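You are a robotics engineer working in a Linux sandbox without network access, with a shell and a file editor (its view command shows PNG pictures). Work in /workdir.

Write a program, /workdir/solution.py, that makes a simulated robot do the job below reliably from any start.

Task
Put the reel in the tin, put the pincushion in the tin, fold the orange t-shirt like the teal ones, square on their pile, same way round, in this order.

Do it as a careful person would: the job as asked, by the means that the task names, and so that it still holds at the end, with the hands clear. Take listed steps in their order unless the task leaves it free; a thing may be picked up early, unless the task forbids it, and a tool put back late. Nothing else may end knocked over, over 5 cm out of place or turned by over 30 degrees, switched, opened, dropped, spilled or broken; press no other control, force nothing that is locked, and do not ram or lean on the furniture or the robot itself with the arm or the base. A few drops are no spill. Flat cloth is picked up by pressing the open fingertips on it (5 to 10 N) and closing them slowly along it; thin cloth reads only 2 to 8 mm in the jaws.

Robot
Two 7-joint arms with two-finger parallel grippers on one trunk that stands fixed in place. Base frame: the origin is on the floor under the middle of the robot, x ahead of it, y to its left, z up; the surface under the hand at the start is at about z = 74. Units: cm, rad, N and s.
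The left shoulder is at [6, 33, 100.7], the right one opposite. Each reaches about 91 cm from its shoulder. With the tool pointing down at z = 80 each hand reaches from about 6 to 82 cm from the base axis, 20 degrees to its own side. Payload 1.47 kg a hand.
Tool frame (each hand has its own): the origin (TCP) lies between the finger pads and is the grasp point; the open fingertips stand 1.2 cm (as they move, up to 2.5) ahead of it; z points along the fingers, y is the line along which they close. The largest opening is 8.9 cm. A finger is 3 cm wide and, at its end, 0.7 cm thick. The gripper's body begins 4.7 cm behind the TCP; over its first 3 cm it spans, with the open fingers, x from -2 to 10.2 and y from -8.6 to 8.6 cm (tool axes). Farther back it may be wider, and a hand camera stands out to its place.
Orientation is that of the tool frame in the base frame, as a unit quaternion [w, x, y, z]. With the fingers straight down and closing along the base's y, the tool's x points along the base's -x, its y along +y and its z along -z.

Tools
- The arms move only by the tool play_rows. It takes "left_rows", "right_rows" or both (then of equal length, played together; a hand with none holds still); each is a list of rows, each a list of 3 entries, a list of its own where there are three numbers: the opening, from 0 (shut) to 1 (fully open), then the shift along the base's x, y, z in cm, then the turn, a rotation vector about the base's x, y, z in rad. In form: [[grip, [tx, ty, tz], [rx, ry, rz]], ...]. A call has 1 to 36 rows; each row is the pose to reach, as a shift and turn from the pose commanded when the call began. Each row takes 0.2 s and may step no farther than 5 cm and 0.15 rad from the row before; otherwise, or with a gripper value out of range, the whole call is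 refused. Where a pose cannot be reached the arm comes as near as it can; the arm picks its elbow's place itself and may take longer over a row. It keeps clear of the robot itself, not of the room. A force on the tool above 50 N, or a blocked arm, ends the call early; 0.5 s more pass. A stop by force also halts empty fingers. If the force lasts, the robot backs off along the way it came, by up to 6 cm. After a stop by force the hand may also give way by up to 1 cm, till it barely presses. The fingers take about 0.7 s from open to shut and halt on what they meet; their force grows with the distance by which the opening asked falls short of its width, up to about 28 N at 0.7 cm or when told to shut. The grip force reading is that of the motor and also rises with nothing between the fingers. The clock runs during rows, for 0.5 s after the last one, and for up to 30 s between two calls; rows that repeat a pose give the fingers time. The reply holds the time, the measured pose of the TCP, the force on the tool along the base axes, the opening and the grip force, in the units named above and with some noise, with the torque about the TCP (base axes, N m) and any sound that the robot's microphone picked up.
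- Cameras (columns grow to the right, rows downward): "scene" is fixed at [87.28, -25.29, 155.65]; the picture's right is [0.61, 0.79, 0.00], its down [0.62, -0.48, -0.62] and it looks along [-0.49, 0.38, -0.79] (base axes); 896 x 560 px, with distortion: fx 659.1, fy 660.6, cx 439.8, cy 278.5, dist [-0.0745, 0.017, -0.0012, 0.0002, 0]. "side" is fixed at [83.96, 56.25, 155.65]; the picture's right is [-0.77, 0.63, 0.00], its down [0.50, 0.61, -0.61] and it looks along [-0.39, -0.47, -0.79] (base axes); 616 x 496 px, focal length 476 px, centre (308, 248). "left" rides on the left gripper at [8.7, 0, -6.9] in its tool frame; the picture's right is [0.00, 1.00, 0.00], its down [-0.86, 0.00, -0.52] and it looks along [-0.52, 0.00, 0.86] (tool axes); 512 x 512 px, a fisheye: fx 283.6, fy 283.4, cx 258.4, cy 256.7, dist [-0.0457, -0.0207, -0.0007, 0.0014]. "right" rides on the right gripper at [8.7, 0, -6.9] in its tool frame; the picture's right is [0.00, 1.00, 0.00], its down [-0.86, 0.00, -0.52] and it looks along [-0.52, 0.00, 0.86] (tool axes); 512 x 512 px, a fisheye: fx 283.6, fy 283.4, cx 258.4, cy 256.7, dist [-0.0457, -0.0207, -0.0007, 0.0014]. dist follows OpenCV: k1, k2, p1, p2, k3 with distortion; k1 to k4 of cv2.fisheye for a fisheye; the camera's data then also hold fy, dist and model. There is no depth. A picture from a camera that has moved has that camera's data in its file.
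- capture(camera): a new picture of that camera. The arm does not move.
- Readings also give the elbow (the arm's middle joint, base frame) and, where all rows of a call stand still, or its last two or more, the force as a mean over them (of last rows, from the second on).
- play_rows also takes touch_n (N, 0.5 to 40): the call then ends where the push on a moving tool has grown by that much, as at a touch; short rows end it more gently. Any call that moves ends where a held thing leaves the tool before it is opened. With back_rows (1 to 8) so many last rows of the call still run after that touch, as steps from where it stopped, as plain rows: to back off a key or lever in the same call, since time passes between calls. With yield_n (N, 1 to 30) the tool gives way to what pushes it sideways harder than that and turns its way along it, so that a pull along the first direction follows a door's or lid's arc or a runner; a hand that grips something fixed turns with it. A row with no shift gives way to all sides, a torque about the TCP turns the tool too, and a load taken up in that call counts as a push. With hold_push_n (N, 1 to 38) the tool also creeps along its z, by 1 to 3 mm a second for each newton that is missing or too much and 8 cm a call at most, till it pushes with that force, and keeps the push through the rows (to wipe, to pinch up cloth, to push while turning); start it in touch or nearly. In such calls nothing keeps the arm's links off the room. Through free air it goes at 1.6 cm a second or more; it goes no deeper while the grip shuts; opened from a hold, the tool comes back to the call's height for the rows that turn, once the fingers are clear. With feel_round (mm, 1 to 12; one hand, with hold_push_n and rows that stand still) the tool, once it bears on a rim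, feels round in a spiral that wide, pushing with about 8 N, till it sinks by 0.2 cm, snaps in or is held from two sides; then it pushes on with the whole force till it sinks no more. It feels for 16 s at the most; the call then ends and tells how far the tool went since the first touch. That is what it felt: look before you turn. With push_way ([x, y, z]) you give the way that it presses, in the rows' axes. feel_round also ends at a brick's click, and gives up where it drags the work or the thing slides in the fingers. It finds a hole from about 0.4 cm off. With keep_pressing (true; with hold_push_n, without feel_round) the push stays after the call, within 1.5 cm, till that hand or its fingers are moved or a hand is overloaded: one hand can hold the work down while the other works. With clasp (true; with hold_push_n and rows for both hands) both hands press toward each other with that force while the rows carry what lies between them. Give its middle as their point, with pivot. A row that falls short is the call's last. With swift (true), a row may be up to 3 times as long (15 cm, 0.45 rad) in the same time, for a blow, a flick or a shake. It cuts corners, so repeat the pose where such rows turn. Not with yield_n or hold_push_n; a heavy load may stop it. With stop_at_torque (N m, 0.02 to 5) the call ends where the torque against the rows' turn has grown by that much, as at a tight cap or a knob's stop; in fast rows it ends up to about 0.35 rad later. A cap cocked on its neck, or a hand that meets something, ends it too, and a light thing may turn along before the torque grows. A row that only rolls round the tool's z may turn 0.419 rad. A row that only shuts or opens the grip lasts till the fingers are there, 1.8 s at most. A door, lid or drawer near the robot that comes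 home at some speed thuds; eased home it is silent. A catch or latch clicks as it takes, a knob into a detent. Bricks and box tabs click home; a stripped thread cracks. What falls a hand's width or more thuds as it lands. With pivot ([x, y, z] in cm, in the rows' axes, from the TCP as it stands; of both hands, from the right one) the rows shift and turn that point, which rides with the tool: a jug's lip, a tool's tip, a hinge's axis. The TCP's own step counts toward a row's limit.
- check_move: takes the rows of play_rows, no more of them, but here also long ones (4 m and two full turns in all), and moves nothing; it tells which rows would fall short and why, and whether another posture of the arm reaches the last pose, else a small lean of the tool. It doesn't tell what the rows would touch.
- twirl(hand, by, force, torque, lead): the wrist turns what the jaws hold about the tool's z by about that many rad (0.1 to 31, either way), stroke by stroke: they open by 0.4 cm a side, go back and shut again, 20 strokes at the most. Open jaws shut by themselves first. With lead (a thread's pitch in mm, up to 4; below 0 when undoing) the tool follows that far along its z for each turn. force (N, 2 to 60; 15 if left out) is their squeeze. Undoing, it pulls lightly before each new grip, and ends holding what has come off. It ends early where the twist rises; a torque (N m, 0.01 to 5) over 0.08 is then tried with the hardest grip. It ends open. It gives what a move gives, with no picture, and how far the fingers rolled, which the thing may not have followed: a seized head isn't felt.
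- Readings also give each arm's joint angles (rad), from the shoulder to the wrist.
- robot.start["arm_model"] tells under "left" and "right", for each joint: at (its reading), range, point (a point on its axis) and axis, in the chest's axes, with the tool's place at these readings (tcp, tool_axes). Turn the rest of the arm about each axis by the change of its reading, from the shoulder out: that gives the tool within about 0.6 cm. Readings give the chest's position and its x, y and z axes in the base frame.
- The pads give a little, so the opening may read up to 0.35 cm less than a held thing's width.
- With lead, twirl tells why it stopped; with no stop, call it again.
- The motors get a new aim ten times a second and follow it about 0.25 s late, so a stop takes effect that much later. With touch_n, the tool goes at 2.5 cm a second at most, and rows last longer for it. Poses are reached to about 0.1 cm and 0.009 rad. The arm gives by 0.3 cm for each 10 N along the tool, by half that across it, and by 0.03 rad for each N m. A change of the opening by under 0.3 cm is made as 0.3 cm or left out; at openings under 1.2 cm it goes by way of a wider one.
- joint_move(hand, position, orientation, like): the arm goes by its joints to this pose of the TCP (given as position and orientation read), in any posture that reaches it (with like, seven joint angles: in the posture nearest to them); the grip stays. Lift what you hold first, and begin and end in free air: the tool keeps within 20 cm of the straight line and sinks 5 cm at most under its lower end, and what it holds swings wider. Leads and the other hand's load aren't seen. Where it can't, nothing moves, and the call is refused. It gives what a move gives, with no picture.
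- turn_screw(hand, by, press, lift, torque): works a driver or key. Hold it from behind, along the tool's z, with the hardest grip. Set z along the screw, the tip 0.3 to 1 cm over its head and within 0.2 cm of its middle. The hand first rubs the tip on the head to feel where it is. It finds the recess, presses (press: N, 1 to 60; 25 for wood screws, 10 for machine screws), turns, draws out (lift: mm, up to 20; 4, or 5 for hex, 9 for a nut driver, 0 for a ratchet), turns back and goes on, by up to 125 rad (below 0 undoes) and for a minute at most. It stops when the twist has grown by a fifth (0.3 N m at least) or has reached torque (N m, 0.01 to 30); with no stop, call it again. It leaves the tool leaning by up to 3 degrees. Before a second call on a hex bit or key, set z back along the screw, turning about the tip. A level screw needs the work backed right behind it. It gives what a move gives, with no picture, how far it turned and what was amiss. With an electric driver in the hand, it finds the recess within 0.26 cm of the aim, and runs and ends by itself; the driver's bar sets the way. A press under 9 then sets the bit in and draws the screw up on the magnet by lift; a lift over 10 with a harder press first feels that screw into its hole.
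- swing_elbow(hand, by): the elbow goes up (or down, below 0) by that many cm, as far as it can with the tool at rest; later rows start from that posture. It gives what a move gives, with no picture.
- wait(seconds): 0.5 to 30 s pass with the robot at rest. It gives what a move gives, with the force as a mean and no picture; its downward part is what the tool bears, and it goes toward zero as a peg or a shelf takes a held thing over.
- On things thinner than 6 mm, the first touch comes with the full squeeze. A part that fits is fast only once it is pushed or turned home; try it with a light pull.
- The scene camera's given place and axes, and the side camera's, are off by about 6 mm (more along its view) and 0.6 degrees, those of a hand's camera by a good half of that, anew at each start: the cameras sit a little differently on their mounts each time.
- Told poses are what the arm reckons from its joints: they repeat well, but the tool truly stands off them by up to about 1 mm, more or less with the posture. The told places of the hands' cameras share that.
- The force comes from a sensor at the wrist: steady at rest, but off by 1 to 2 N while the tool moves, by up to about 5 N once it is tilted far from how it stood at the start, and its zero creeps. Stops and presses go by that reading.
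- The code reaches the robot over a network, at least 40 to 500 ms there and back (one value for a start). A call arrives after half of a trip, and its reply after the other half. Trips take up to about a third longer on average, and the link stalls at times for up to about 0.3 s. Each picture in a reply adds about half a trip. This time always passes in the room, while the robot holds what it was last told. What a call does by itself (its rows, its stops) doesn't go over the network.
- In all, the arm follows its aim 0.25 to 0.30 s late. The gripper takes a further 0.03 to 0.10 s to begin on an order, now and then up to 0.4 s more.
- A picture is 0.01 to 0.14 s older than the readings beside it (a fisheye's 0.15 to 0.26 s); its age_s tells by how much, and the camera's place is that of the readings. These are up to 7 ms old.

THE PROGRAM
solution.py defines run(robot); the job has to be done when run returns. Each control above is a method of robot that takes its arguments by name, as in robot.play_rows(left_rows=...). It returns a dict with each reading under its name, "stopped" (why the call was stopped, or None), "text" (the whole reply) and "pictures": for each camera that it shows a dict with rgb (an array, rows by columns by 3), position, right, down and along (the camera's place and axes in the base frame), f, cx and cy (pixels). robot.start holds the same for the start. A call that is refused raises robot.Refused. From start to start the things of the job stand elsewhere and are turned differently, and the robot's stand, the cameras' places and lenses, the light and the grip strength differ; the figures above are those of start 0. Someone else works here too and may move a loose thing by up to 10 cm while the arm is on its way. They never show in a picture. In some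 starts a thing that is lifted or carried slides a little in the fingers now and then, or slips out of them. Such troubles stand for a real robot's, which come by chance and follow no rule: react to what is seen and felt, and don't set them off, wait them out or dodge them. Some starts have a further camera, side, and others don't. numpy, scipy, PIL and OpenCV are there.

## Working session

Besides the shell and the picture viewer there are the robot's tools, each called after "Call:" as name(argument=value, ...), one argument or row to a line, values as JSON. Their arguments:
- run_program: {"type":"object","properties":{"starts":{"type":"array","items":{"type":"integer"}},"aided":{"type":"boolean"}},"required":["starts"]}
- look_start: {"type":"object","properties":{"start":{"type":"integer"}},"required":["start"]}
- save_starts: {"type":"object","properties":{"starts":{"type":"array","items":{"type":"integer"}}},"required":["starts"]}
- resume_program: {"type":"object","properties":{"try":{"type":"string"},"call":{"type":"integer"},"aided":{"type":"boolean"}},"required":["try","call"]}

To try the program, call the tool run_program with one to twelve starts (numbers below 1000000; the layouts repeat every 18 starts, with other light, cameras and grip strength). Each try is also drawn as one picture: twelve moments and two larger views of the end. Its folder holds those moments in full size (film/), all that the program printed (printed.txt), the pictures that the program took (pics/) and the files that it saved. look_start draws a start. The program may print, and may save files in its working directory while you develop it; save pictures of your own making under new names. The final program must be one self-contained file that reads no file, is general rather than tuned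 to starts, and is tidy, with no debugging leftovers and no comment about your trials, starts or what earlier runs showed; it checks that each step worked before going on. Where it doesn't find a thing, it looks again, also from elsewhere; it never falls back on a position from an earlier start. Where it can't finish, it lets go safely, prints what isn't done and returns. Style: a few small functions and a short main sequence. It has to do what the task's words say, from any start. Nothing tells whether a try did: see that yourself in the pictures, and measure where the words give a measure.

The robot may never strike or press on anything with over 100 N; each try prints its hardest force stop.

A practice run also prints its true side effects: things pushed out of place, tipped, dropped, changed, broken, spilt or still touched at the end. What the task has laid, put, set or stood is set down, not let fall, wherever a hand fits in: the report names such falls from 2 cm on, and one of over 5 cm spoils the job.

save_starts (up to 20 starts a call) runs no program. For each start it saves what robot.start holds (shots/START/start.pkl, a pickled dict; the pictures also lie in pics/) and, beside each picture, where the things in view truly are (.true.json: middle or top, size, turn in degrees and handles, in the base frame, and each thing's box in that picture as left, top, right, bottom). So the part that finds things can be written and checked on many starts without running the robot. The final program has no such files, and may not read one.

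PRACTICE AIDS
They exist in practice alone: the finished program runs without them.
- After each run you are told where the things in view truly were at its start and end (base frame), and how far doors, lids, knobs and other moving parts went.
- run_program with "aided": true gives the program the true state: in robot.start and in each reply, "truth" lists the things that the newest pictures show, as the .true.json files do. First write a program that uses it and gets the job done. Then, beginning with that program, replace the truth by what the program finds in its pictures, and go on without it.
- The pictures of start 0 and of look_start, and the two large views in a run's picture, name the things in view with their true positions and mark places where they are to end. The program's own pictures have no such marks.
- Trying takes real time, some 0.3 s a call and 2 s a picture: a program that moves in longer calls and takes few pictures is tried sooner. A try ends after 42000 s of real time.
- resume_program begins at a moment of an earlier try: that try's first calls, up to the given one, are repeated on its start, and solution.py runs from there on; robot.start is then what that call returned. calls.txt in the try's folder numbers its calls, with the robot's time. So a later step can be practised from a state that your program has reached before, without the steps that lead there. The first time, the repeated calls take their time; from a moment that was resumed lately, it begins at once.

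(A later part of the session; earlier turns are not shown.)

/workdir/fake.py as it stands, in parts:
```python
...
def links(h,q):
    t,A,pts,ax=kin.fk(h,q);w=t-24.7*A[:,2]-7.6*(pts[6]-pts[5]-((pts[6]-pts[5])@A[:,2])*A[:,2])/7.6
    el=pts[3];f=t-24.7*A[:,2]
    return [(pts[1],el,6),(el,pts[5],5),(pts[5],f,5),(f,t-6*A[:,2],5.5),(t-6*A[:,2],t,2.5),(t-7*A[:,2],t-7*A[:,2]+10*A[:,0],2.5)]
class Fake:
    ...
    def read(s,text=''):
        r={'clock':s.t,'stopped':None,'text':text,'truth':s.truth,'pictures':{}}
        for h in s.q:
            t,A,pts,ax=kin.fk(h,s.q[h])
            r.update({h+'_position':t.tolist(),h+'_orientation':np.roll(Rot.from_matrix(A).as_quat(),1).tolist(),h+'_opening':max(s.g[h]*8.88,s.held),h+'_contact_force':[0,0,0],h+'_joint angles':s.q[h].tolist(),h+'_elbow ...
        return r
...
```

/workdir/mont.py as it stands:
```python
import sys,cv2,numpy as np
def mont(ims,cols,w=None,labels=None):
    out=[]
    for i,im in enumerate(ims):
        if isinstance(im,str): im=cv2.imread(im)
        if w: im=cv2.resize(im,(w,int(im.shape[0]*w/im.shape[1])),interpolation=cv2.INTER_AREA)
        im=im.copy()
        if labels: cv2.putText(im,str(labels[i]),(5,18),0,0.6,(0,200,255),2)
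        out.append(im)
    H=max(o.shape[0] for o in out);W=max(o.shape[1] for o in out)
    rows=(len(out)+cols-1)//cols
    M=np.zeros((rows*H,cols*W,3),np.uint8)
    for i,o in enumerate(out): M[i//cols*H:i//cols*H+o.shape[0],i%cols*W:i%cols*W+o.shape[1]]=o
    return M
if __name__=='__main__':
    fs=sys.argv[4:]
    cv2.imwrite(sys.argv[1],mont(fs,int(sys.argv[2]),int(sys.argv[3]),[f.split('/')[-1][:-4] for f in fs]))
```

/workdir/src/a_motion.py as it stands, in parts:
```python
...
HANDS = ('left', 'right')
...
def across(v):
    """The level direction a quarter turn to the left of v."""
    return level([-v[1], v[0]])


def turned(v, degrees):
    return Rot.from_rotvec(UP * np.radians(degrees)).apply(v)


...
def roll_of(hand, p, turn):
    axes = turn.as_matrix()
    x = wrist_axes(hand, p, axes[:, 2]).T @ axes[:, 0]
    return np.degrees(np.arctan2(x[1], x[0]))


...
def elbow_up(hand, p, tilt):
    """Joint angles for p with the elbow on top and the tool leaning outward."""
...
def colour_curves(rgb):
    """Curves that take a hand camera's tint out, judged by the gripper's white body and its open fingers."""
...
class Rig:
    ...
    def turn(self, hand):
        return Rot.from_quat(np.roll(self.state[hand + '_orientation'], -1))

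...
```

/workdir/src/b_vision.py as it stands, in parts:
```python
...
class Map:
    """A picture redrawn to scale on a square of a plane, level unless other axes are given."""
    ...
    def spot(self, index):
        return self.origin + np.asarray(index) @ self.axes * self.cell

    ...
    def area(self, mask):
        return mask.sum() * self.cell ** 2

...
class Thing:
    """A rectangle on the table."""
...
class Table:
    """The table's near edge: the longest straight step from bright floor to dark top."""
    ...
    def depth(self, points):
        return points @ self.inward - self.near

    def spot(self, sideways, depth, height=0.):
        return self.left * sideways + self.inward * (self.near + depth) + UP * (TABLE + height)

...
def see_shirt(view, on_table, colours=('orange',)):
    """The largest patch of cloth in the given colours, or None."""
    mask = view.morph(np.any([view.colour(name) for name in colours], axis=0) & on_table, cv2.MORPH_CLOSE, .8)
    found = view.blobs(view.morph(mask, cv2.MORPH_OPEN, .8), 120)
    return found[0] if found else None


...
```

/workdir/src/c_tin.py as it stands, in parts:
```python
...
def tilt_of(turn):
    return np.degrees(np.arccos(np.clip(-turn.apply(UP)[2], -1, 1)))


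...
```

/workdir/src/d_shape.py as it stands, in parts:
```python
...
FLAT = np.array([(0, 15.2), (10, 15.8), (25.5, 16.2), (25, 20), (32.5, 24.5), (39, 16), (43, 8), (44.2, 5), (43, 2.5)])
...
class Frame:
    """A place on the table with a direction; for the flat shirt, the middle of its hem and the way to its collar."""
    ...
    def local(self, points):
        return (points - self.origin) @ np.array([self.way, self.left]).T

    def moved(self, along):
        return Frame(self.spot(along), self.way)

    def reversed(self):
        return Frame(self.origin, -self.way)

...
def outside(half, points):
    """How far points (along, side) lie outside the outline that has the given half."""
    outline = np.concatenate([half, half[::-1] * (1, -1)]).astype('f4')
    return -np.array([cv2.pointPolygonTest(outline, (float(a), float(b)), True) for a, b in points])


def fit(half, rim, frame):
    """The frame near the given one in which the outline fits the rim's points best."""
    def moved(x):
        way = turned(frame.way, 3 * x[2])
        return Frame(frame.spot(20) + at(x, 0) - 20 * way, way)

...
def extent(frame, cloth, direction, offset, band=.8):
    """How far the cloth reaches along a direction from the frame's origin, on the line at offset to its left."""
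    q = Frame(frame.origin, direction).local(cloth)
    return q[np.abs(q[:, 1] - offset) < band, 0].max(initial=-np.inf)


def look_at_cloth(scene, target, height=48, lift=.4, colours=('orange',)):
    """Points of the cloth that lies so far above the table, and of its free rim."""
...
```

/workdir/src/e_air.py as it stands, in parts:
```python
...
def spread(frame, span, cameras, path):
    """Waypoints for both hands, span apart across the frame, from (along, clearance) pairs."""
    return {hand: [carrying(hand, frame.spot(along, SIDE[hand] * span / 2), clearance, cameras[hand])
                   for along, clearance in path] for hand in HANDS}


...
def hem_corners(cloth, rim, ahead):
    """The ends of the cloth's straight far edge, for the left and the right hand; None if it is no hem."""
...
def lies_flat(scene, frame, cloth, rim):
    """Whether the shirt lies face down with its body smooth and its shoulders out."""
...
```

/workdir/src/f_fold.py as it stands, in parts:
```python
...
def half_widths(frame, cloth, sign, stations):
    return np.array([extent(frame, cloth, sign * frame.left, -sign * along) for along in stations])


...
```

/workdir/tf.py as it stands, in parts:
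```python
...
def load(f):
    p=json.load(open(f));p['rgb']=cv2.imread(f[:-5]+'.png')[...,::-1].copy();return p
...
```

```bash
cd /workdir && python3 - <<'E'
import pickle,numpy as np
L=pickle.load(open('layouts.pkl','rb'))
for i,o in (L.items() if hasattr(L,'items') else enumerate(L)):
    print(i, round(np.degrees(np.arctan2(o['inward'][1],o['inward'][0])),1), round(o['near'],1), {k:np.round(v[0][:2]).tolist() for k,v in o.items() if k in('tin','pile','shirt')}, [k for k in o if k not in('inward','near','tin','pile','shirt')])
E
grep -E "^M|rows" runs/024_start94/log.txt | grep '^M' | cut -c1-200 | head -40
```

```text
0 0.5 41.8 {'tin': [58.0, 35.0], 'pile': [78.0, -37.0]} []
1 0.5 41.8 {'tin': [60.0, 44.0], 'pile': [77.0, -34.0]} []
2 -42.0 47.2 {'tin': [76.0, -19.0], 'pile': [43.0, -76.0]} []
3 1.0 41.8 {'tin': [64.0, 60.0], 'pile': [73.0, -0.0]} []
4 -43.5 51.8 {'tin': [75.0, -17.0], 'pile': [46.0, -80.0]} []
5 0.0 46.8 {'tin': [70.0, 34.0], 'pile': [80.0, -22.0]} []
6 0.5 42.2 {'tin': [54.0, 16.0], 'pile': [78.0, -36.0]} []
7 0.5 42.2 {'tin': [55.0, 48.0], 'pile': [69.0, -16.0]} []
8 1.0 46.8 {'tin': [60.0, 58.0], 'pile': [76.0, -3.0]} []
9 0.0 42.2 {'tin': [77.0, 25.0], 'pile': [64.0, -42.0]} []
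10 0.0 47.8 {'tin': [65.0, 53.0], 'pile': [75.0, -21.0]} []
11 -42.0 46.2 {'tin': [71.0, -22.0], 'pile': [38.0, -73.0]} []
12 0.0 42.2 {'tin': [60.0, 36.0], 'pile': [75.0, -31.0]} []
13 0.5 41.8 {'tin': [60.0, 57.0], 'pile': [61.0, -26.0]} []
14 0.0 42.2 {'tin': [61.0, 51.0], 'pile': [71.0, -4.0]} []
15 0.0 46.8 {'tin': [76.0, 36.0], 'pile': [66.0, -27.0]} []
16 0.0 42.2 {'tin': [65.0, 29.0], 'pile': [77.0, -38.0]} []
17 0.5 42.2 {'tin': [70.0, 32.0], 'pile': [65.0, -31.0]} []
M unwind t0
M unwound t7 ['[0.1,-0.5,0.0,2.3,0.0,0.9,-0.0]', '[0.1,-0.5,0.0,2.3,0.0,0.9,0.0]']
M pick reel right (3.0, np.float64(1.2074182697257333e-06))
M pick pincushion right (4.2, np.float64(0.0))
M see t75 teal 4.2 (s-25.7 d36.2 a-26) [20.7,17.1] ends [10.8,10.8] [8.3,8.8,9.1] [8.4,8.7,9.0] [] 
M lanes t79 (s7.4 d46.0 a-180) (s38.4 d23.0 a-90) 0.0
M tin slid
M flap ('right', -1) [55.8,-64.6,75.0] o 0.65 S3 
M flap ('left', -1) [48.8,-36.5,75.0] o 0.53 S3 
M tip [60.3,8.7,87.2] S2,h1 
M other True 0.53 0.25
M hem t158 30.7
M grip True [0.33, 0.25]
M flat t185 False (s37.4 d18.5 a-91) None
M hem t185 34.6
M grip True [0.28, 0.25]
M flat t211 False (s30.8 d22.3 a-97) None
M hem t211 None
M flap ('right', 1) [88.0,-35.6,75.0] o 0.28 S3 
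M flap ('right', -1) [48.4,-39.0,75.0] o 0.4 S3 
M unwind t249
M unwound t253 ['[0.1,-0.5,0.0,2.3,0.0,0.9,0.0]', '[0.1,-0.5,0.0,2.3,-0.0,0.9,0.0]']
M flap ('left', -1) [49.0,-34.5,75.0] o 0.33 S3 
M tip [54.3,10.2,86.5] S2,h1 
M other True 0.33 0.35
M hem t295 None
M flap ('right', -1) [63.3,-23.6,75.0] o 0.33 S3 
M flap ('right', -1) [49.1,-38.6,75.0] o 0.35 S3 
M flap ('right', -1) [50.3,-38.0,75.0] o 0.55 S3 
M flap ('left', -1) [48.1,-35.5,75.0] o 0.35 S3 
M tip [61.8,5.5,85.7] S2,h1 
M other True 0.33 0.25
M unwind t386
M unwound t393 ['[0.1,-0.5,0.0,2.3,0.0,0.9,-0.0]', '[0.1,-0.5,0.0,2.3,0.0,0.9,-0.0]']
M hem t395 None
M see t398 teal 4.2 (s-25.8 d36.2 a-26) [20.8,17.1] ends [10.9,10.8] [8.4,8.9,9.0] [8.4,8.8,9.1] [] 
M lanes t398 (s8.3 d46.0 a-180) (s38.3 d23.0 a-90) 0.0
M flap ('right', -1) [31.2,-54.3,75.0] o 0.4 S3 
M flap ('left', -1) [50.2,-35.7,75.0] o 0.33 S3 
M tip [55.5,21.2,81.5] S2,h1 
```

```bash
cd /workdir && grep -n -A1 "lay_by_hem" runs/024_start94/log.txt | grep -v pinch | cut -c1-420 | head -40
```

```text
108-M grip True [0.33, 0.25]
109:#94 play_ 27 ['lay_by_hem:1213', 'lay_out:1258'] t=172.2 r=2908 L[36.8,-44.3,121.1] F[-0.5,-1.4,-0.8] o=0.28 e=13 q=[1.1,0.7,0.1,1.1,-0.5,-0.0,2.5] R[57.1,-66.8,122.2] F[-1.6,1.0,-0.5] o=0.25 e=-38 q=[-0.1,0.3,-0.6,1.1,0.2,1.4,-1.5]
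110:#95 play_ 18 ['lay_by_hem:1214', 'lay_out:1258'] t=176.6 r=3127 L[69.2,-15.6,77.3] F[-1.4,-0.3,-0.3] o=0.28 e=19 q=[0.4,1.2,0.4,1.0,-0.5,0.5,1.7] R[87.8,-34.5,77.3] F[0.0,-0.3,-0.6] o=0.25 e=-29 q=[0.2,1.2,-0.3,1.0,0.6,0.3,-1.2]
111:#96 play_ 5 ['let_go:1034', 'lay_by_hem:1215'] t=179.0 r=3171 L[69.2,-15.6,87.1] F[-1.2,-0.2,0.2] o=4.45 e=20 q=[0.4,1.0,0.4,1.0,-0.5,0.7,1.7] R[87.7,-34.4,87.1] F[0.2,-0.3,-0.4] o=4.4 e=-29 q=[0.2,1.0,-0.4,1.1,0.6,0.4,-1.1]
112-#97 play_ 24 ['look_at_cloth:811', 'lay_out:1250'] t=185.2 r=3182 L[37.0,36.0,120.2] F[-0.1,0.0,-0.1] o=8.88 e=29 q=[-0.3,-0.5,0.2,1.8,0.1,1.8,-0.1] R[56.9,-40.4,114.0] F[-0.1,-0.3,-0.4] o=4.4 e=-33 q=[0.7,0.0,-0.8,1.5,0.0,1.4,-0.0]
--
119-M grip True [0.28, 0.25]
120:#102 play_ 18 ['lay_by_hem:1213', 'lay_out:1258'] t=199.0 r=3527 L[37.6,-44.3,121.3] F[-1.7,-0.1,-0.6] o=0.25 e=13 q=[1.1,0.7,0.1,1.1,-0.7,-0.1,2.6] R[57.0,-67.1,122.4] F[-0.2,0.2,-0.4] o=0.25 e=-37 q=[0.0,0.4,-0.9,1.0,0.4,1.5,-1.6]
121-   TEXT ['left hand out of reach, approached as far as the arm can: row 18 (row 18: the arm would meet the other arm; short by 0.8 cm and 0.035 rad)']
122:#103 play_ 18 ['lay_by_hem:1214', 'lay_out:1258'] t=203.5 r=3700 L[69.1,-15.5,77.3] F[-1.8,-0.4,0.4] o=0.2 e=19 q=[0.4,1.2,0.4,1.0,-0.5,0.5,1.7] R[87.8,-34.4,77.3] F[-0.3,-0.5,0.5] o=0.25 e=-28 q=[0.3,1.2,-0.5,1.0,0.9,0.4,-1.3]
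123:#104 play_ 5 ['let_go:1034', 'lay_by_hem:1215'] t=205.3 r=3729 L[69.1,-15.5,87.4] F[-1.0,-0.4,0.2] o=4.4 e=20 q=[0.4,1.0,0.4,1.0,-0.5,0.7,1.7] R[87.8,-34.4,87.4] F[0.0,-0.4,0.2] o=4.4 e=-27 q=[0.3,1.1,-0.6,1.1,0.8,0.5,-1.2]
124-#105 play_ 24 ['look_at_cloth:811', 'lay_out:1250'] t=210.7 r=3738 L[37.0,36.0,119.9] F[-0.1,0.0,-0.4] o=8.88 e=29 q=[-0.3,-0.5,0.2,1.8,0.1,1.8,-0.1] R[57.0,-40.3,113.9] F[-0.2,0.1,0.3] o=4.4 e=-31 q=[1.1,0.1,-1.4,1.5,0.2,1.4,-0.1]
```

```bash
cd /workdir && grep -n -A1 "lay_by_hem" runs/024_start76/log.txt | grep -v pinch | cut -c1-420 | head -30; for s in 92 83 110 101; do echo == $s; grep -A1 "lay_by_hem" runs/024_start$s/log.txt | grep -v pinch | cut -c1-330 | head -4; done
```

```text
109-M grip True [0.44, 0.32]
110:#95 play_ 28 ['lay_by_hem:1213', 'lay_out:1258'] t=203.4 r=3644 L[37.0,-44.2,120.8] F[0.9,-1.0,-0.3] o=0.28 e=13 q=[1.1,0.7,0.1,1.1,-0.5,-0.1,2.4] R[56.7,-66.3,122.1] F[-0.7,0.4,0.9] o=0.28 e=-38 q=[-0.2,0.3,-0.6,1.1,0.2,1.5,-1.5]
111:#96 play_ 18 ['lay_by_hem:1214', 'lay_out:1258'] t=208.0 r=3790 L[69.8,-15.3,77.4] F[0.5,-0.1,0.1] o=0.28 e=19 q=[0.5,1.2,0.3,1.0,-0.5,0.5,1.7] R[87.9,-34.4,77.4] F[-0.2,-0.5,2.2] o=0.28 e=-30 q=[0.1,1.2,-0.2,1.0,0.5,0.3,-1.1]
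112:#97 play_ 5 ['let_go:1034', 'lay_by_hem:1215'] t=210.6 r=3850 L[69.6,-15.2,87.4] F[0.2,0.0,-0.1] o=4.36 e=19 q=[0.5,1.0,0.4,1.0,-0.4,0.7,1.6] R[87.9,-34.5,87.2] F[-0.6,-0.4,1.8] o=4.36 e=-29 q=[0.2,1.0,-0.3,1.1,0.5,0.4,-1.1]
113-#98 play_ 24 ['look_at_cloth:811', 'lay_out:1250'] t=216.3 r=3863 L[37.1,36.0,120.0] F[0.5,-0.2,-0.8] o=8.88 e=30 q=[-0.3,-0.5,0.1,1.8,0.1,1.8,-0.1] R[57.0,-39.9,113.9] F[-0.3,0.0,1.4] o=4.36 e=-33 q=[0.6,0.0,-0.7,1.5,0.0,1.4,-0.0]
--
120-M grip True [0.68, 0.24]
121:#103 play_ 18 ['lay_by_hem:1213', 'lay_out:1258'] t=231.0 r=4208 L[37.1,-44.4,121.3] F[0.2,0.0,-0.6] o=0.64 e=13 q=[1.1,0.7,0.1,1.1,-0.7,-0.1,2.6] R[56.8,-66.5,122.5] F[0.2,0.0,0.8] o=0.24 e=-39 q=[-0.3,0.4,-0.5,1.0,0.2,1.5,-1.5]
122:#104 play_ 18 ['lay_by_hem:1214', 'lay_out:1258'] t=235.7 r=4410 L[69.8,-15.2,77.4] F[0.3,0.1,0.5] o=0.44 e=19 q=[0.4,1.2,0.4,1.0,-0.6,0.6,1.7] R[88.0,-34.4,77.4] F[-0.2,-0.1,2.6] o=0.24 e=-30 q=[0.1,1.2,-0.2,1.0,0.5,0.3,-1.1]
123:#105 play_ 5 ['let_go:1034', 'lay_by_hem:1215'] t=238.4 r=4473 L[69.7,-15.3,87.3] F[0.3,0.1,0.0] o=4.44 e=20 q=[0.4,1.0,0.5,1.0,-0.5,0.7,1.7] R[87.9,-34.4,87.2] F[-0.3,-0.9,2.3] o=4.36 e=-30 q=[0.2,1.0,-0.3,1.1,0.4,0.4,-1.0]
124-#106 play_ 24 ['look_at_cloth:811', 'lay_out:1250'] t=244.1 r=4486 L[37.0,36.0,120.1] F[0.5,0.1,-0.5] o=8.88 e=28 q=[-0.4,-0.5,0.2,1.8,0.1,1.8,-0.1] R[57.1,-39.8,113.9] F[0.2,-0.1,0.7] o=4.36 e=-33 q=[0.5,0.0,-0.7,1.6,0.0,1.4,-0.0]
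== 92
M grip True [0.32, 0.32]
#96 play_ 28 ['lay_by_hem:1213', 'lay_out:1258'] t=183.6 r=3122 L[37.3,-43.2,120.9] F[-0.5,-0.2,-0.4] o=0.27 e=14 q=[1.0,0.6,0.3,1.1,-0.5,0.1,2.3] R[56.9,-63.0,122.0] F[0.1,-0.5,0.0] o=0.32 e=-38 q=[-0.2,0.3,-0.5,1.1,0.2,1.5,-1.4]
#97 play_ 18 ['lay_by_hem:1214', 'lay_out:1258'] t=188.3 r=3261 L[69.1,-11.7,77.3] F[-0.3,0.2,0.3] o=0.27 e=19 q=[0.4,1.1,0.3,1.0,-0.4,0.7,1.6] R[87.4,-30.5,77.4] F[0.1,-0.4,1.2] o=0.32 e=-30 q=[0.1,1.2,-0.2,1.1,0.3,0.3,-1.0]
#98 play_ 5 ['let_go:1034', 'lay_by_hem:1215'] t=190.2 r=3297 L[69.0,-11.8,87.1] F[-0.5,0.2,0.4] o=4.35 e=20 q=[0.4,1.0,0.3,1.0,-0.4,0.9,1.6] R[87.4,-30.6,87.4] F[0.5,-1.1,0.8] o=4.32 e=-30 q=[0.2,1.0,-0.2,1.1,0.3,0.4,-0.9]
== 83
M grip True [0.21, 0.32]
#106 play_ 28 ['lay_by_hem:1213', 'lay_out:1258'] t=186.3 r=2847 L[37.1,-43.0,121.0] F[0.4,4.0,0.4] o=0.21 e=14 q=[1.0,0.6,0.3,1.2,-0.5,0.1,2.3] R[56.6,-63.2,122.1] F[-0.1,-0.3,-0.5] o=0.28 e=-39 q=[-0.3,0.3,-0.4,1.0,0.1,1.6,-1.4]
#107 play_ 18 ['lay_by_hem:1214', 'lay_out:1258'] t=191.4 r=3037 L[69.6,-12.3,77.3] F[-0.2,0.8,1.4] o=0.21 e=19 q=[0.4,1.1,0.3,1.0,-0.4,0.7,1.6] R[87.7,-31.3,77.4] F[0.2,-0.3,-0.4] o=0.28 e=-30 q=[0.1,1.2,-0.1,1.0,0.3,0.3,-0.9]
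#108 play_ 5 ['let_go:1034', 'lay_by_hem:1215'] t=193.8 r=3072 L[69.7,-12.1,87.0] F[-0.5,0.7,1.3] o=4.44 e=20 q=[0.4,1.0,0.3,1.0,-0.4,0.8,1.6] R[87.6,-31.2,87.3] F[0.3,-0.1,-0.6] o=4.37 e=-30 q=[0.2,1.0,-0.2,1.1,0.3,0.5,-0.9]
== 110
M grip True [0.48, 0.23]
#98 play_ 28 ['lay_by_hem:1213', 'lay_out:1258'] t=189.4 r=3100 L[37.9,-43.8,120.6] F[1.4,0.8,-0.4] o=0.48 e=13 q=[1.0,0.7,0.1,1.1,-0.5,-0.1,2.4] R[56.6,-63.1,122.1] F[-0.4,1.1,0.0] o=0.23 e=-37 q=[-0.2,0.3,-0.5,1.1,0.2,1.5,-1.4]
#99 play_ 18 ['lay_by_hem:1214', 'lay_out:1258'] t=193.8 r=3239 L[69.9,-12.4,77.3] F[0.7,1.0,-0.6] o=0.44 e=19 q=[0.4,1.1,0.3,1.0,-0.4,0.6,1.6] R[87.5,-30.9,77.4] F[0.1,0.5,0.6] o=0.23 e=-29 q=[0.2,1.2,-0.2,1.0,0.5,0.3,-1.1]
#100 play_ 5 ['let_go:1034', 'lay_by_hem:1215'] t=196.3 r=3287 L[69.8,-12.6,87.1] F[0.4,0.7,-0.4] o=4.45 e=20 q=[0.4,1.0,0.4,1.0,-0.4,0.8,1.6] R[87.5,-31.0,87.1] F[0.3,0.6,0.0] o=4.36 e=-29 q=[0.2,1.0,-0.3,1.1,0.4,0.5,-1.0]
== 101
M grip True [0.2, 0.36]
#94 play_ 28 ['lay_by_hem:1213', 'lay_out:1258'] t=178.9 r=3107 L[37.4,-43.8,120.8] F[2.5,-0.8,0.2] o=0.2 e=13 q=[1.0,0.7,0.2,1.1,-0.5,-0.0,2.4] R[56.9,-63.5,122.1] F[-0.1,0.1,0.1] o=0.32 e=-38 q=[-0.2,0.3,-0.5,1.0,0.2,1.5,-1.4]
#95 play_ 18 ['lay_by_hem:1214', 'lay_out:1258'] t=183.8 r=3246 L[69.1,-12.4,77.4] F[0.6,0.0,-0.1] o=0.2 e=19 q=[0.4,1.1,0.3,1.0,-0.4,0.6,1.6] R[87.5,-31.2,77.4] F[0.4,0.1,0.4] o=0.32 e=-30 q=[0.2,1.2,-0.2,1.0,0.4,0.3,-1.1]
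#96 play_ 5 ['let_go:1034', 'lay_by_hem:1215'] t=186.3 r=3290 L[69.1,-12.3,87.0] F[0.4,0.0,0.0] o=4.44 e=20 q=[0.4,1.0,0.3,1.0,-0.4,0.8,1.6] R[87.5,-31.1,87.1] F[0.5,0.3,0.4] o=4.32 e=-29 q=[0.2,1.0,-0.3,1.1,0.4,0.5,-1.0]
```

```bash
cd /workdir && for s in 112 148 130; do echo == $s; sed -n '84,112p' runs/025_start$s/calls.txt | cut -c1-150; done; cat runs/025_start112/printed.txt
```

```text
== 112
84 132.1 s play_rows
85 132.2 s capture
86 138.5 s play_rows
87 141.5 s play_rows
88 147.2 s play_rows
89 148.2 s play_rows
90 148.3 s capture
91 149.8 s play_rows
92 149.9 s capture
93 153.3 s play_rows
94 160.9 s play_rows
95 163.4 s play_rows
96 170.6 s play_rows
97 170.7 s capture
98 175.9 s play_rows
99 177.4 s play_rows
100 178.8 s play_rows
101 185.3 s play_rows
102 190.3 s play_rows
103 192.8 s play_rows
104 199.0 s play_rows
105 199.1 s capture
106 203.3 s play_rows
107 204.8 s play_rows
108 206.2 s play_rows
109 210.3 s play_rows
110 212.6 s play_rows
111 215.0 s play_rows
112 220.8 s play_rows
== 148
84 138.7 s capture
85 142.2 s play_rows
86 150.3 s play_rows
87 152.1 s play_rows
88 159.5 s play_rows
89 159.6 s capture
90 164.2 s play_rows
91 165.7 s play_rows
92 167.2 s play_rows
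93 173.5 s play_rows
94 178.1 s play_rows
95 179.9 s play_rows
96 185.5 s play_rows
97 185.7 s capture
98 190.5 s play_rows
99 192.0 s play_rows
100 193.5 s play_rows
101 197.8 s play_rows
102 199.2 s play_rows
103 201.0 s play_rows
104 207.4 s play_rows
105 207.6 s capture
106 210.1 s play_rows
107 210.2 s capture
108 212.8 s play_rows
109 212.9 s capture
110 215.6 s play_rows
111 215.7 s capture
112 220.5 s play_rows
== 130
84 139.9 s play_rows
85 140.0 s capture
86 145.6 s play_rows
87 148.8 s play_rows
88 154.7 s play_rows
89 155.8 s play_rows
90 155.9 s capture
91 157.5 s play_rows
92 157.7 s capture
93 165.0 s play_rows
94 173.1 s play_rows
95 175.6 s play_rows
96 183.6 s play_rows
97 183.7 s capture
98 189.2 s play_rows
99 190.7 s play_rows
100 192.2 s play_rows
101 199.1 s play_rows
102 203.6 s play_rows
103 206.1 s play_rows
104 212.4 s play_rows
105 212.7 s capture
106 216.2 s play_rows
107 217.7 s play_rows
108 219.1 s play_rows
109 221.0 s play_rows
110 223.1 s play_rows
111 225.6 s play_rows
112 227.1 s play_rows
Not done: fold the shirt onto the pile (the shirt was not found).
```

```bash
cd /workdir && grep -H "^M flat" runs/01[6-9]_start*/log.txt runs/02[34]_start*/log.txt | grep -c True; grep -H "^M flat" runs/01[6-9]_start*/log.txt runs/02[34]_start*/log.txt | grep False | cut -c1-150; grep -H "TEXT" runs/01[89]_start*/log.txt runs/02[34]_start*/log.txt | grep -i "other arm" | cut -c1-260; cat kin.py
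```

```text
69
runs/024_start76/log.txt:M flat t216 False (s46.0 d25.8 a-117) None
runs/024_start76/log.txt:M flat t244 False (s34.6 d22.2 a-101) None
runs/024_start94/log.txt:M flat t185 False (s37.4 d18.5 a-91) None
runs/024_start94/log.txt:M flat t211 False (s30.8 d22.3 a-97) None
runs/019_start56/log.txt:   TEXT ['left hand out of reach, approached as far as the arm can: row 14 (row 14: the arm would meet the other arm; short by 1.6 cm and 0.017 rad)']
runs/024_start94/log.txt:   TEXT ['left hand out of reach, approached as far as the arm can: row 18 (row 18: the arm would meet the other arm; short by 0.8 cm and 0.035 rad)']
import numpy as np, pickle
from scipy.spatial.transform import Rotation as Rot
M=pickle.load(open('/workdir/shots/0/start.pkl','rb'))['arm_model']
def fk(h,q,M=M):
    m=M[h];R=np.eye(3);t=np.array([0,0,100.7]);pts=[];ax=[]
    for p,a,q0,qi in zip(m['point'],m['axis'],m['at'],q):
        p=np.array(p);a=np.array(a)/np.linalg.norm(a)
        pts.append(R@p+t);ax.append(R@a)
        r=Rot.from_rotvec(a*(qi-q0)).as_matrix()
        t=R@(p-r@p)+t;R=R@r
    return R@np.array(m['tcp'])+t,R@np.array(m['tool_axes']).T,np.array(pts),np.array(ax)
if __name__=='__main__':
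    np.set_printoptions(precision=2,suppress=True)
    for h in('left','right'):
        p,R,pts,ax=fk(h,np.zeros(7));print(h,p,R,pts,ax,sep='\n')
    print(fk('right',[0.497, 0.67, 0.23, 1.438, -0.281, 0.81, -2.747])[0])
```

```bash
cd /workdir && cat > t27.py <<'E'
"""t27.py RUN:start first last : hand pictures, top-down"""
from tf import *
run,s=sys.argv[1].split(':');a,b=map(int,sys.argv[2:4]);o=L[int(s)%18];d=f'runs/{run}_start{s}'
tb=Table.__new__(Table);tb.inward=o['inward'];tb.near=o['near'];tb.left=across(tb.inward)
fs=sorted([f for f in glob.glob(d+'/pics/*t.json') if 'true' not in f],key=lambda f:int(f.split('/')[-1].split('_')[0]))
ims=[];labs=[]
for f in fs:
    n=int(f.split('/')[-1].split('_')[0])
    if a<=n<=b:
        p=load(f);p['jaws']=4.4
        ims.append(cv2.convertScaleAbs(Map(p,tb.spot(15,22,.4),36,36/160,rows=-tb.left,columns=across(-tb.left)).rgb[...,::-1].copy(),alpha=1.15));labs.append(str(n))
cv2.imwrite('view/a.png',mont(ims,4,None,labs))
E
python3 t27.py 025:130 100 175; ls runs/025_start130/pics | grep png | tr '\n' ' '
```

```text
000_left.png 000_right.png 000_scene.png 000_side.png 004_left.png 005_right.png 007_right.png 010_right.png 012_right.png 013_right.png 015_right.png 023_right.png 032_right.png 034_right.png 036_right.png 039_right.png 041_right.png 042_right.png 044_right.png 051_right.png 060_right.png 062_right.png 065_left.png 067_right.png 070_left.png 072_right.png 075_right.png 077_right.png 079_right.png 082_right.png 090_right.png 093_left.png 095_right.png 097_right.png 106_right.png 113_right.png 115_right.png 122_right.png 132_right.png 146_right.png 160_right.png 169_right.png 181_right.png 183_right.png 185_right.png 187_right.png 189_left.png 192_right.png 194_left.png 196_right.png 198_right.png 201_left.png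 204_right.png 206_left.png 208_right.png 214_right.png 220_right.png 222_right.png 229_right.png 238_right.png 240_right.png 242_left.png 244_right.png 247_left.png 249_right.png 251_right.png 254_left.png 256_right.png 258_left.png 261_right.png 263_right.png 265_right.png 267_right.png 275_right.png 
```

View /workdir/view/a.png

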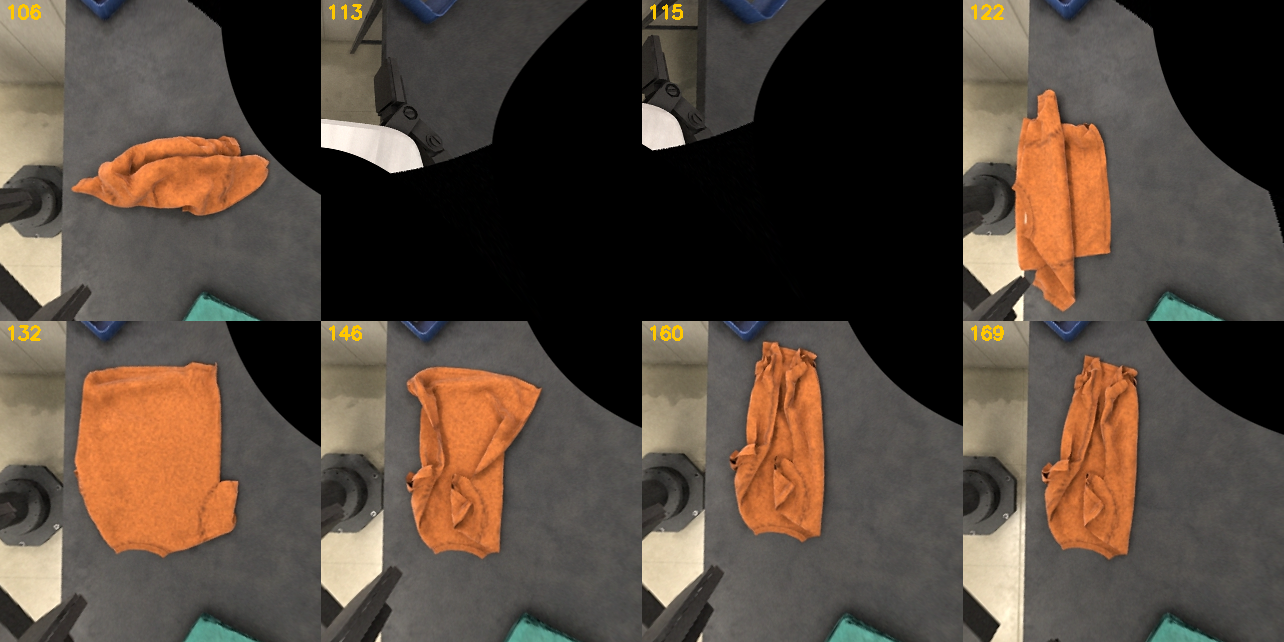

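```bash
cd /workdir && grep -H "^M hem.*None" runs/01[6-9]_start*/log.txt runs/02[34]_start*/log.txt | cut -c1-80; grep -B1 "other arm" runs/019_start56/log.txt | cut -c1-330; cat > t28.py <<'E'
from tf import *
import types
def all_flats():
  for d in sorted(glob.glob('/workdir/runs/01[6-9]_start*')+glob.glob('/workdir/runs/02[3-9]_start*')):
    s=int(d.split('start')[1]);o=L[s%18]
    if not os.path.exists(d+'/log.txt'): continue
    last=None
    for l in open(d+'/log.txt'):
        if ' pic c' in l: last=l.split()[2]
        if l.startswith('M flat'):
            m=re.search(r'(True|False) \(s(\S+) d(\S+) a(\S+)\)',l)
            p=load(f'{d}/{last}.json');h=last.split('_')[1]
            p['rgb']=cv2.LUT(p['rgb'],colour_curves(load(d+'/pics/000_'+h+'.json')['rgb']))
            tb=Table.__new__(Table);tb.inward=o['inward'];tb.near=o['near'];tb.left=across(tb.inward)
            yield d[14:],p,tb,Frame(tb.spot(float(m[2]),float(m[3])),turned(tb.inward,float(m[4]))),m[1]
  for a in '112:106 148:106 130:132'.split():
    s,n=a.split(':');d=f'/workdir/runs/025_start{s}';o=L[4]
    fs=sorted([f for f in glob.glob(d+'/pics/*_right.json') if 'true' not in f],key=lambda f:int(f.split('/')[-1].split('_')[0]))
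    tb=Table.__new__(Table);tb.inward=o['inward'];tb.near=o['near'];tb.left=across(tb.inward)
    for f in fs[8:]:
        p=load(f);p['jaws']=4.4;p['rgb']=cv2.LUT(p['rgb'],colour_curves(load(fs[0])['rgb']))
        v=Map(p,tb.spot(15,22,.4),40,.4);m=see_shirt(v,v.seen)
        if m is not None and v.area(m)>1050 and p['position'][2]>112 and p['along'][2]<-.9: break
    yield d[14:],p,tb,Frame(tb.spot(38,23),-tb.left),'?'
if __name__=='__main__':
  for name,p,tb,lane,was in all_flats():
    sc=types.SimpleNamespace(table=tb,picture=p,view=lambda *a:p,last={'tin':Thing(np.array([0,0,77.]),np.array([0,1.,0]),1,1)})
    cloth,rim=look_at_cloth(sc,lane.spot(24));fr=fit(FLAT,rim,lane);q=fr.local(rim)
    pc=lambda m:np.percentile(np.abs(outside(FLAT,q[m])),85).round(1) if m.sum() else -1
    m=(q[:,0]>5)&(q[:,0]<19)
    print(name,was,lies_flat(sc,fr,cloth,rim),'all',pc(q[:,0]<22),'sides',pc(m),m.sum(),'hem',round(-extent(fr,cloth,-fr.way,0,2),1),'sl',*[half_widths(fr,cloth,s,range(24,37)).max().round(1) for s in(1,-1)],'sh',*[round(extent(fr,cloth,fr.way,s,2)) for s in(-6,6)])
E
python3 t28.py
```

```text
runs/024_start76/log.txt:M hem t244 None
runs/024_start76/log.txt:M hem t311 None
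runs/024_start76/log.txt:M hem t375 None
runs/024_start76/log.txt:M hem t455 None
runs/024_start94/log.txt:M hem t211 None
runs/024_start94/log.txt:M hem t295 None
runs/024_start94/log.txt:M hem t395 None
runs/024_start94/log.txt:M hem t467 None
#168 play_ 14 ['carry:1349', '_split:1604'] t=375.9 r=5934 L[28.6,-43.2,83.3] F[0.1,0.1,0.1] o=0.67 e=5 q=[-1.5,-1.1,2.5,1.0,0.7,0.7,-0.5] R[28.3,-55.9,82.1] F[0.7,1.4,2.3] o=0.67 e=-37 q=[-0.4,-0.1,-0.6,2.6,0.4,0.9,0.2]
   TEXT ['left hand out of reach, approached as far as the arm can: row 14 (row 14: the arm would meet the other arm; short by 1.6 cm and 0.017 rad)']
016_start0 True True all 0.5 sides 0.3 47 hem -0.4 sl 24.3 24.2 sh 44 45
016_start1 True True all 0.3 sides 0.3 47 hem -0.1 sl 20.0 22.8 sh 45 45
016_start14 True True all 0.3 sides 0.1 46 hem 0.1 sl 19.0 24.4 sh 44 44
016_start15 True True all 0.3 sides 0.3 46 hem -0.0 sl 21.7 21.7 sh 43 44
016_start16 True True all 0.3 sides 0.3 46 hem -0.1 sl 23.2 23.2 sh 44 45
016_start2 True True all 0.9 sides 0.8 39 hem 0.8 sl 19.8 19.0 sh 44 44
016_start4 True True all 1.8 sides 0.5 36 hem 1.5 sl 20.4 19.6 sh 44 44
016_start5 True True all 0.2 sides 0.1 47 hem -0.1 sl 24.6 22.6 sh 43 44
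016_start6 True True all 0.4 sides 0.3 48 hem -0.3 sl 21.8 23.4 sh 45 45
016_start7 True True all 0.2 sides 0.2 46 hem -0.1 sl 24.5 22.1 sh 44 45
016_start8 True True all 0.3 sides 0.3 46 hem -0.2 sl 25.3 24.6 sh 40 42
016_start9 True True all 0.3 sides 0.2 46 hem -0.3 sl 24.3 22.7 sh 44 44
017_start18 True True all 0.2 sides 0.2 47 hem -0.1 sl 21.9 23.2 sh 45 45
017_start19 True True all 0.2 sides 0.3 46 hem -0.0 sl 19.5 24.6 sh 44 44
017_start20 True True all 0.8 sides 0.2 35 hem 0.6 sl 19.6 23.8 sh 43 44
017_start21 True True all 0.2 sides 0.2 47 hem -0.1 sl 24.7 24.0 sh 44 45
017_start22 True True all 1.8 sides 0.4 38 hem 1.7 sl 21.6 20.7 sh 44 44
017_start23 True True all 0.2 sides 0.2 47 hem -0.1 sl 20.7 22.6 sh 42 42
017_start24 True True all 0.3 sides 0.3 47 hem -0.0 sl 24.7 21.7 sh 44 44
017_start25 True True all 0.2 sides 0.2 47 hem -0.2 sl 23.6 22.8 sh 45 45
017_start27 True True all 0.2 sides 0.2 46 hem -0.1 sl 24.6 24.0 sh 44 45
017_start29 True True all 0.4 sides 0.5 34 hem -0.3 sl 22.0 21.6 sh 44 44
017_start33 True True all 0.2 sides 0.1 47 hem -0.1 sl 23.8 22.8 sh 43 44
017_start34 True True all 0.2 sides 0.1 47 hem 0.2 sl 19.5 22.7 sh 41 44
018_start38 True True all 0.5 sides 0.4 36 hem -0.2 sl 20.3 21.3 sh 44 44
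018_start40 True True all 1.8 sides 0.4 34 hem 1.8 sl 19.6 19.9 sh 44 44
018_start41 True True all 0.2 sides 0.1 46 hem -0.2 sl 21.8 22.3 sh 43 44
018_start42 True True all 0.2 sides 0.2 46 hem -0.0 sl 21.0 23.6 sh 44 44
018_start44 True True all 0.3 sides 0.4 46 hem -0.3 sl 21.5 24.9 sh 45 45
018_start45 True True all 0.4 sides 0.2 47 hem -0.2 sl 24.0 23.3 sh 44 45
018_start46 True True all 0.2 sides 0.2 47 hem -0.1 sl 20.9 20.2 sh 42 42
018_start48 True True all 0.3 sides 0.3 47 hem -0.0 sl 23.3 22.7 sh 44 44
018_start49 True True all 0.4 sides 0.2 47 hem -0.4 sl 25.0 22.9 sh 44 45
018_start50 True True all 0.4 sides 0.2 46 hem -0.3 sl 25.2 24.7 sh 45 45
018_start52 True True all 0.3 sides 0.2 47 hem -0.1 sl 20.2 23.4 sh 44 44
018_start53 True True all 0.2 sides 0.2 46 hem -0.1 sl 20.5 22.6 sh 44 44
019_start54 True True all 0.2 sides 0.2 46 hem -0.1 sl 25.1 24.1 sh 44 44
019_start55 True True all 0.2 sides 0.1 46 hem -0.2 sl 25.1 24.9 sh 44 45
019_start56 True True all 0.5 sides 0.5 34 hem 0.2 sl 19.9 23.9 sh 44 44
019_start57 True True all 0.3 sides 0.3 46 hem -0.2 sl 20.6 24.5 sh 42 44
019_start58 True True all 1.9 sides 0.3 35 hem 1.1 sl 20.7 19.8 sh 44 44
019_start59 True True all 0.2 sides 0.2 47 hem -0.2 sl 24.3 23.7 sh 43 44
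019_start61 True True all 0.2 sides 0.1 46 hem -0.1 sl 21.4 23.9 sh 44 44
019_start64 True True all 0.2 sides 0.2 46 hem -0.2 sl 19.8 23.4 sh 42 43
019_start65 True True all 0.4 sides 0.1 33 hem 0.3 sl 20.6 20.7 sh 44 44
019_start67 True True all 0.7 sides 0.3 47 hem -0.5 sl 25.0 24.7 sh 45 45
019_start69 True True all 0.4 sides 0.4 46 hem -0.1 sl 25.3 21.6 sh 42 44
023_start74 True True all 0.7 sides 1.2 38 hem -0.3 sl 20.0 21.4 sh 44 44
023_start77 True True all 0.2 sides 0.2 47 hem -0.1 sl 20.2 20.6 sh 42 43
023_start78 True True all 0.5 sides 0.4 47 hem 0.2 sl 22.2 22.3 sh 44 44
023_start79 True True all 0.4 sides 0.4 47 hem -0.5 sl 25.2 24.2 sh 45 45
023_start80 True True all 0.3 sides 0.3 47 hem -0.1 sl 20.6 19.2 sh 41 43
023_start81 True True all 0.2 sides 0.2 46 hem -0.2 sl 24.7 22.5 sh 44 45
023_start82 True True all 0.3 sides 0.4 46 hem -0.1 sl 19.9 23.6 sh 43 44
023_start84 True True all 0.3 sides 0.2 46 hem -0.4 sl 25.0 24.0 sh 44 45
023_start86 True True all 0.2 sides 0.1 46 hem -0.2 sl 25.0 24.2 sh 45 44
023_start87 True True all 0.3 sides 0.3 46 hem -0.1 sl 20.4 19.6 sh 42 44
023_start88 True True all 0.3 sides 0.2 46 hem -0.3 sl 20.5 23.9 sh 44 45
023_start89 True True all 0.2 sides 0.2 46 hem 0.0 sl 20.3 23.7 sh 44 44
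024_start101 True True all 0.6 sides 0.2 36 hem 0.5 sl 20.8 21.4 sh 44 44
024_start105 True True all 0.3 sides 0.2 46 hem -0.1 sl 20.8 19.6 sh 41 43
024_start106 True True all 0.2 sides 0.2 46 hem -0.1 sl 25.0 24.0 sh 44 45
024_start110 True True all 1.1 sides 0.4 34 hem 0.8 sl 20.9 19.1 sh 44 44
024_start72 True True all 0.2 sides 0.2 48 hem -0.2 sl 25.1 23.3 sh 44 45
024_start75 True True all 0.5 sides 0.5 47 hem -0.4 sl 25.4 24.4 sh 45 45
024_start76 False False all 6.2 sides 7.6 59 hem 5.2 sl 20.9 14.0 sh 27 36
024_start76 False False all 4.9 sides 6.0 61 hem 5.8 sl 16.6 6.5 sh 25 29
024_start83 True True all 0.5 sides 0.4 35 hem 0.3 sl 19.5 21.3 sh 44 44
024_start85 True True all 0.3 sides 0.2 46 hem -0.3 sl 25.4 24.7 sh 45 45
024_start92 True True all 0.4 sides 0.2 32 hem 0.1 sl 21.1 24.2 sh 44 44
024_start94 False False all 2.4 sides 2.3 36 hem 0.0 sl 15.6 11.8 sh 31 35
024_start94 False False all 4.2 sides 2.4 46 hem 2.3 sl 16.4 7.6 sh 25 28
024_start98 True True all 0.2 sides 0.2 46 hem 0.2 sl 20.6 19.6 sh 41 43
025_start112 ? False all 2.7 sides 0.3 34 hem 2.7 sl 21.2 20.9 sh 44 44
025_start148 ? False all 2.1 sides 0.2 34 hem 1.7 sl 20.5 21.0 sh 44 44
025_start130 ? True all 1.5 sides 0.2 34 hem 1.0 sl 20.6 16.5 sh 44 44
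```

```bash
cd /workdir && cat > t29.py <<'E'
"""arm-to-arm clearance through the lay in a turned layout"""
import sys,pickle,numpy as np,glob,fake,kin
G={};exec(''.join(open(f).read() for f in sorted(glob.glob('/workdir/src/[a-z]_*.py'))),G);globals().update({k:v for k,v in G.items() if k[0]!='_'})
L=pickle.load(open('/workdir/layouts.pkl','rb'));o=L[4]
tb=Table.__new__(Table);tb.inward=o['inward'];tb.near=o['near'];tb.left=across(tb.inward)
def body(h,q):
    t,A,pts,ax=kin.fk(h,q);x,y,z=A.T
    return fake.links(h,q)+[(t-6*z-6.5*y,t-6*z+6.5*y,2.2)]
def clear(ql,qr):
    A,B=body('left',ql),body('right',qr)
    return min((round(fake.seg(a,b,c,d)-r1-r2,1),i,j) for i,(a,b,r1) in enumerate(A) for j,(c,d,r2) in enumerate(B))
def solve(h,p,turn,q3):
    q=np.array(elbow_up(h,p,max(tilt_of(turn),1)));q[6]=np.radians(roll_of(h,p,turn))*(1 if 1 else -1)
    best=None
    for sgn in (1,-1):
        qq=q.copy();qq[6]*=sgn;qq[2]=q3
        qq,ep,er=fake.ik(h,qq,p,turn.as_matrix(),60)
        if best is None or ep+30*er+abs(qq[2]-q3)<best[0]: best=(ep+30*er+abs(qq[2]-q3),qq)
    return best[1]
lane=Frame(tb.spot(38.4,23),-tb.left)
for pull,H,ds,dd in ((45.5,46,0,0),(43,46,0,0),(40,46,0,0),(45.5,43,0,0),(45.5,39,0,0),(45.5,46,3,0),(45.5,46,0,3),(45.5,46,0,-3)):
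    ln=Frame(tb.spot(38.4+ds,23+dd),-tb.left);start=ln.moved(2+pull).reversed();out=[]
    for a,c in ((0,H),(0,39),(5,33.6),(10,28)):
        w=spread(start,26.4,dict.fromkeys(HANDS,start.way),[(a,c)])
        q={h:solve(h,w[h][0][0],w[h][0][1],0) for h in HANDS};out.append(clear(q['left'],q['right']))
        if (a,c)==(0,H): d={h:(np.round(w[h][0][0]),round(tilt_of(w[h][0][1])),np.round(q[h],1)) for h in HANDS}
    print(pull,H,ds,dd,out)
    if pull==45.5 and H==46 and not ds and not dd: print(d, [np.round(kin.fk(h,d[h][2])[2][[3,5]]) for h in HANDS])
E
python3 t29.py | sed 's/np.float64//g'
```

```text
45.5 46 0 0 [((4.5), 3, 1), ((4.6), 3, 0), ((6.5), 3, 0), ((7.8), 3, 0)]
{'left': (array([ 37., -45., 121.]), 86, array([ 1.2,  0.7, -0. ,  1.2,  0. , -0.3,  2. ])), 'right': (array([ 57., -67., 123.]), 20, array([-0.6,  0.3,  0. ,  1. , -0. ,  1.5, -1.4]))} [array([[ 14.,  12., 120.],
       [ 27., -21., 116.]]), array([[ 17., -41., 127.],
       [ 43., -58., 144.]])]
43 46 0 0 [((5.8), 3, 1), ((6.4), 3, 0), ((6.8), 3, 0), ((8.6), 3, 1)]
40 46 0 0 [((5.9), 3, 1), ((6.1), 3, 1), ((7.4), 3, 1), ((8.9), 3, 1)]
45.5 43 0 0 [((4.4), 3, 1), ((4.6), 3, 0), ((6.5), 3, 0), ((7.8), 3, 0)]
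45.5 39 0 0 [((4.6), 3, 0), ((4.6), 3, 0), ((6.5), 3, 0), ((7.8), 3, 0)]
45.5 46 3 0 [((5.5), 3, 1), ((6.2), 3, 1), ((6.9), 3, 1), ((8.3), 3, 1)]
45.5 46 0 3 [((4.8), 3, 1), ((5.7), 3, 0), ((7.8), 3, 0), ((9.9), 3, 0)]
45.5 46 0 -3 [((3.4), 3, 1), ((2.6), 3, 0), ((4.8), 3, 0), ((7.8), 3, 1)]
```

```bash
cd /workdir && cat > t30.py <<'E'
from tf import *
import types
for d in '016_start4 017_start22 018_start40 019_start58 016_start2 017_start20 018_start38 019_start56 017_start29 019_start65 019_start54 019_start59'.split():
    s=int(d.split('start')[1]);o=L[s%18];last=None
    tb=Table.__new__(Table);tb.inward=o['inward'];tb.near=o['near'];tb.left=across(tb.inward)
    for l in open(f'runs/{d}/log.txt'):
        if ' pic c' in l: last=l.split()[2]
        if l.startswith('M hem'): break
    p=load(f'runs/{d}/{last}.json');T=p['truth'];oc=np.array(T['own_corners'])
    sc=types.SimpleNamespace(table=tb,picture=p,view=lambda *a:p,last={'tin':Thing(np.array([0,0,77.]),np.array([0,1.,0]),1,1)})
    cloth,rim=look_at_cloth(sc,oc.mean(0));c=hem_corners(cloth,rim,tb.inward)
    f=lambda p:(round(float(p@tb.left),1),round(float(tb.depth(p)),1))
    print(d,s%18,'seen',[f(v) for v in c.values()],'true',[f(v)+(round(float(v[2]-74),1),) for v in oc[:2]])
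E
python3 t30.py
```

```text
016_start4 4 seen [(23.5, 17.1), (-6.4, 19.2)] true [(22.6, 15.3, 0.3), (-5.2, 18.8, 0.2)]
017_start22 4 seen [(24.4, 17.3), (-7.2, 20.2)] true [(22.8, 16.3, 0.2), (-5.8, 19.3, 0.2)]
018_start40 4 seen [(22.7, 17.1), (-7.1, 19.5)] true [(20.3, 15.4, 0.2), (-5.8, 18.3, 0.2)]
019_start58 4 seen [(25.3, 17.9), (-5.8, 21.3)] true [(24.5, 16.3, 0.2), (-5.0, 19.0, 0.2)]
016_start2 2 seen [(24.0, 17.4), (-6.8, 19.1)] true [(23.5, 17.2, 0.4), (-6.1, 18.9, 0.2)]
017_start20 2 seen [(24.5, 18.1), (-6.5, 18.5)] true [(24.1, 16.9, 0.3), (-6.7, 18.0, 0.2)]
018_start38 2 seen [(24.9, 18.7), (-6.9, 19.8)] true [(22.4, 17.7, 0.6), (-6.7, 19.0, 0.2)]
019_start56 2 seen [(25.2, 18.3), (-6.1, 19.1)] true [(24.9, 16.7, 0.2), (-5.9, 18.7, 0.2)]
017_start29 11 seen [(22.2, 18.5), (-8.7, 20.8)] true [(19.4, 18.4, 0.3), (-9.1, 20.1, 0.4)]
019_start65 11 seen [(22.4, 19.6), (-9.1, 21.5)] true [(21.6, 19.0, 0.2), (-9.3, 20.5, 0.2)]
019_start54 0 seen [(17.1, 23.9), (-14.0, 28.2)] true [(16.6, 23.1, 0.4), (-12.9, 26.9, 0.8)]
019_start59 5 seen [(28.7, 22.0), (-2.4, 26.9)] true [(28.7, 21.2, 0.2), (-1.3, 26.0, 0.2)]
```

```bash
cd /workdir && cat fin.py && python3 fin.py view/a.png 025 146 147 149 150 151 152 153 154 155
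```

```text
"""fin.py out run starts... : last top view of the loaded pile, to scale, collar up, with the teal outline (22.9x18.9) and the bare pile's fit"""
from tf import *
out,run=sys.argv[1:3];ims=[];labs=[]
for s in sys.argv[3:]:
    d=f'runs/{run}_start{s}';o=L[int(s)%18];best=None
    fs=sorted(glob.glob(d+'/pics/*_left.json')+glob.glob(d+'/pics/*_right.json'),key=lambda f:int(f.split('/')[-1].split('_')[0]))
    fs=[f for f in fs if 'true' not in f]
    for f in fs[::-1]:
        p=load(f);p['jaws']=8.88;h=f[:-5].split('_')[-1];f0=[x for x in fs if h in x][0]
        p['rgb']=cv2.LUT(p['rgb'],colour_curves(load(f0)['rgb']))
        v=Map(p,at(o['pile'][0],79.3),24,.15);m=see_shirt(v,v.seen,('orange','teal'))
        if m is None or not v.whole(m): continue
        b=rectangle(v.points[m],o['pile'][1])
        if gap(b.middle,p['position'])<22 or best is None: best=(f,p,b)
        if gap(b.middle,p['position'])<22: break
    if best is None: print(s,'none');continue
    f,p,b=best;v=Map(p,at(b.middle,79.3),16,.1,rows=-b.way,columns=-across(b.way));im=v.rgb[...,::-1].copy()
    cv2.rectangle(im,(160-94,160-114),(160+94,160+114),(255,255,255),1);cv2.line(im,(160,20),(160,60),(255,255,255),1)
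    ims.append(im);labs.append(f'{s} {b.length:.1f}x{b.width:.1f} {gap(b.middle,o["pile"][0]):.1f}cm {angle(o["pile"][1],b.way):.0f}d')
cv2.imwrite(out,mont(ims,4,None,labs))
```

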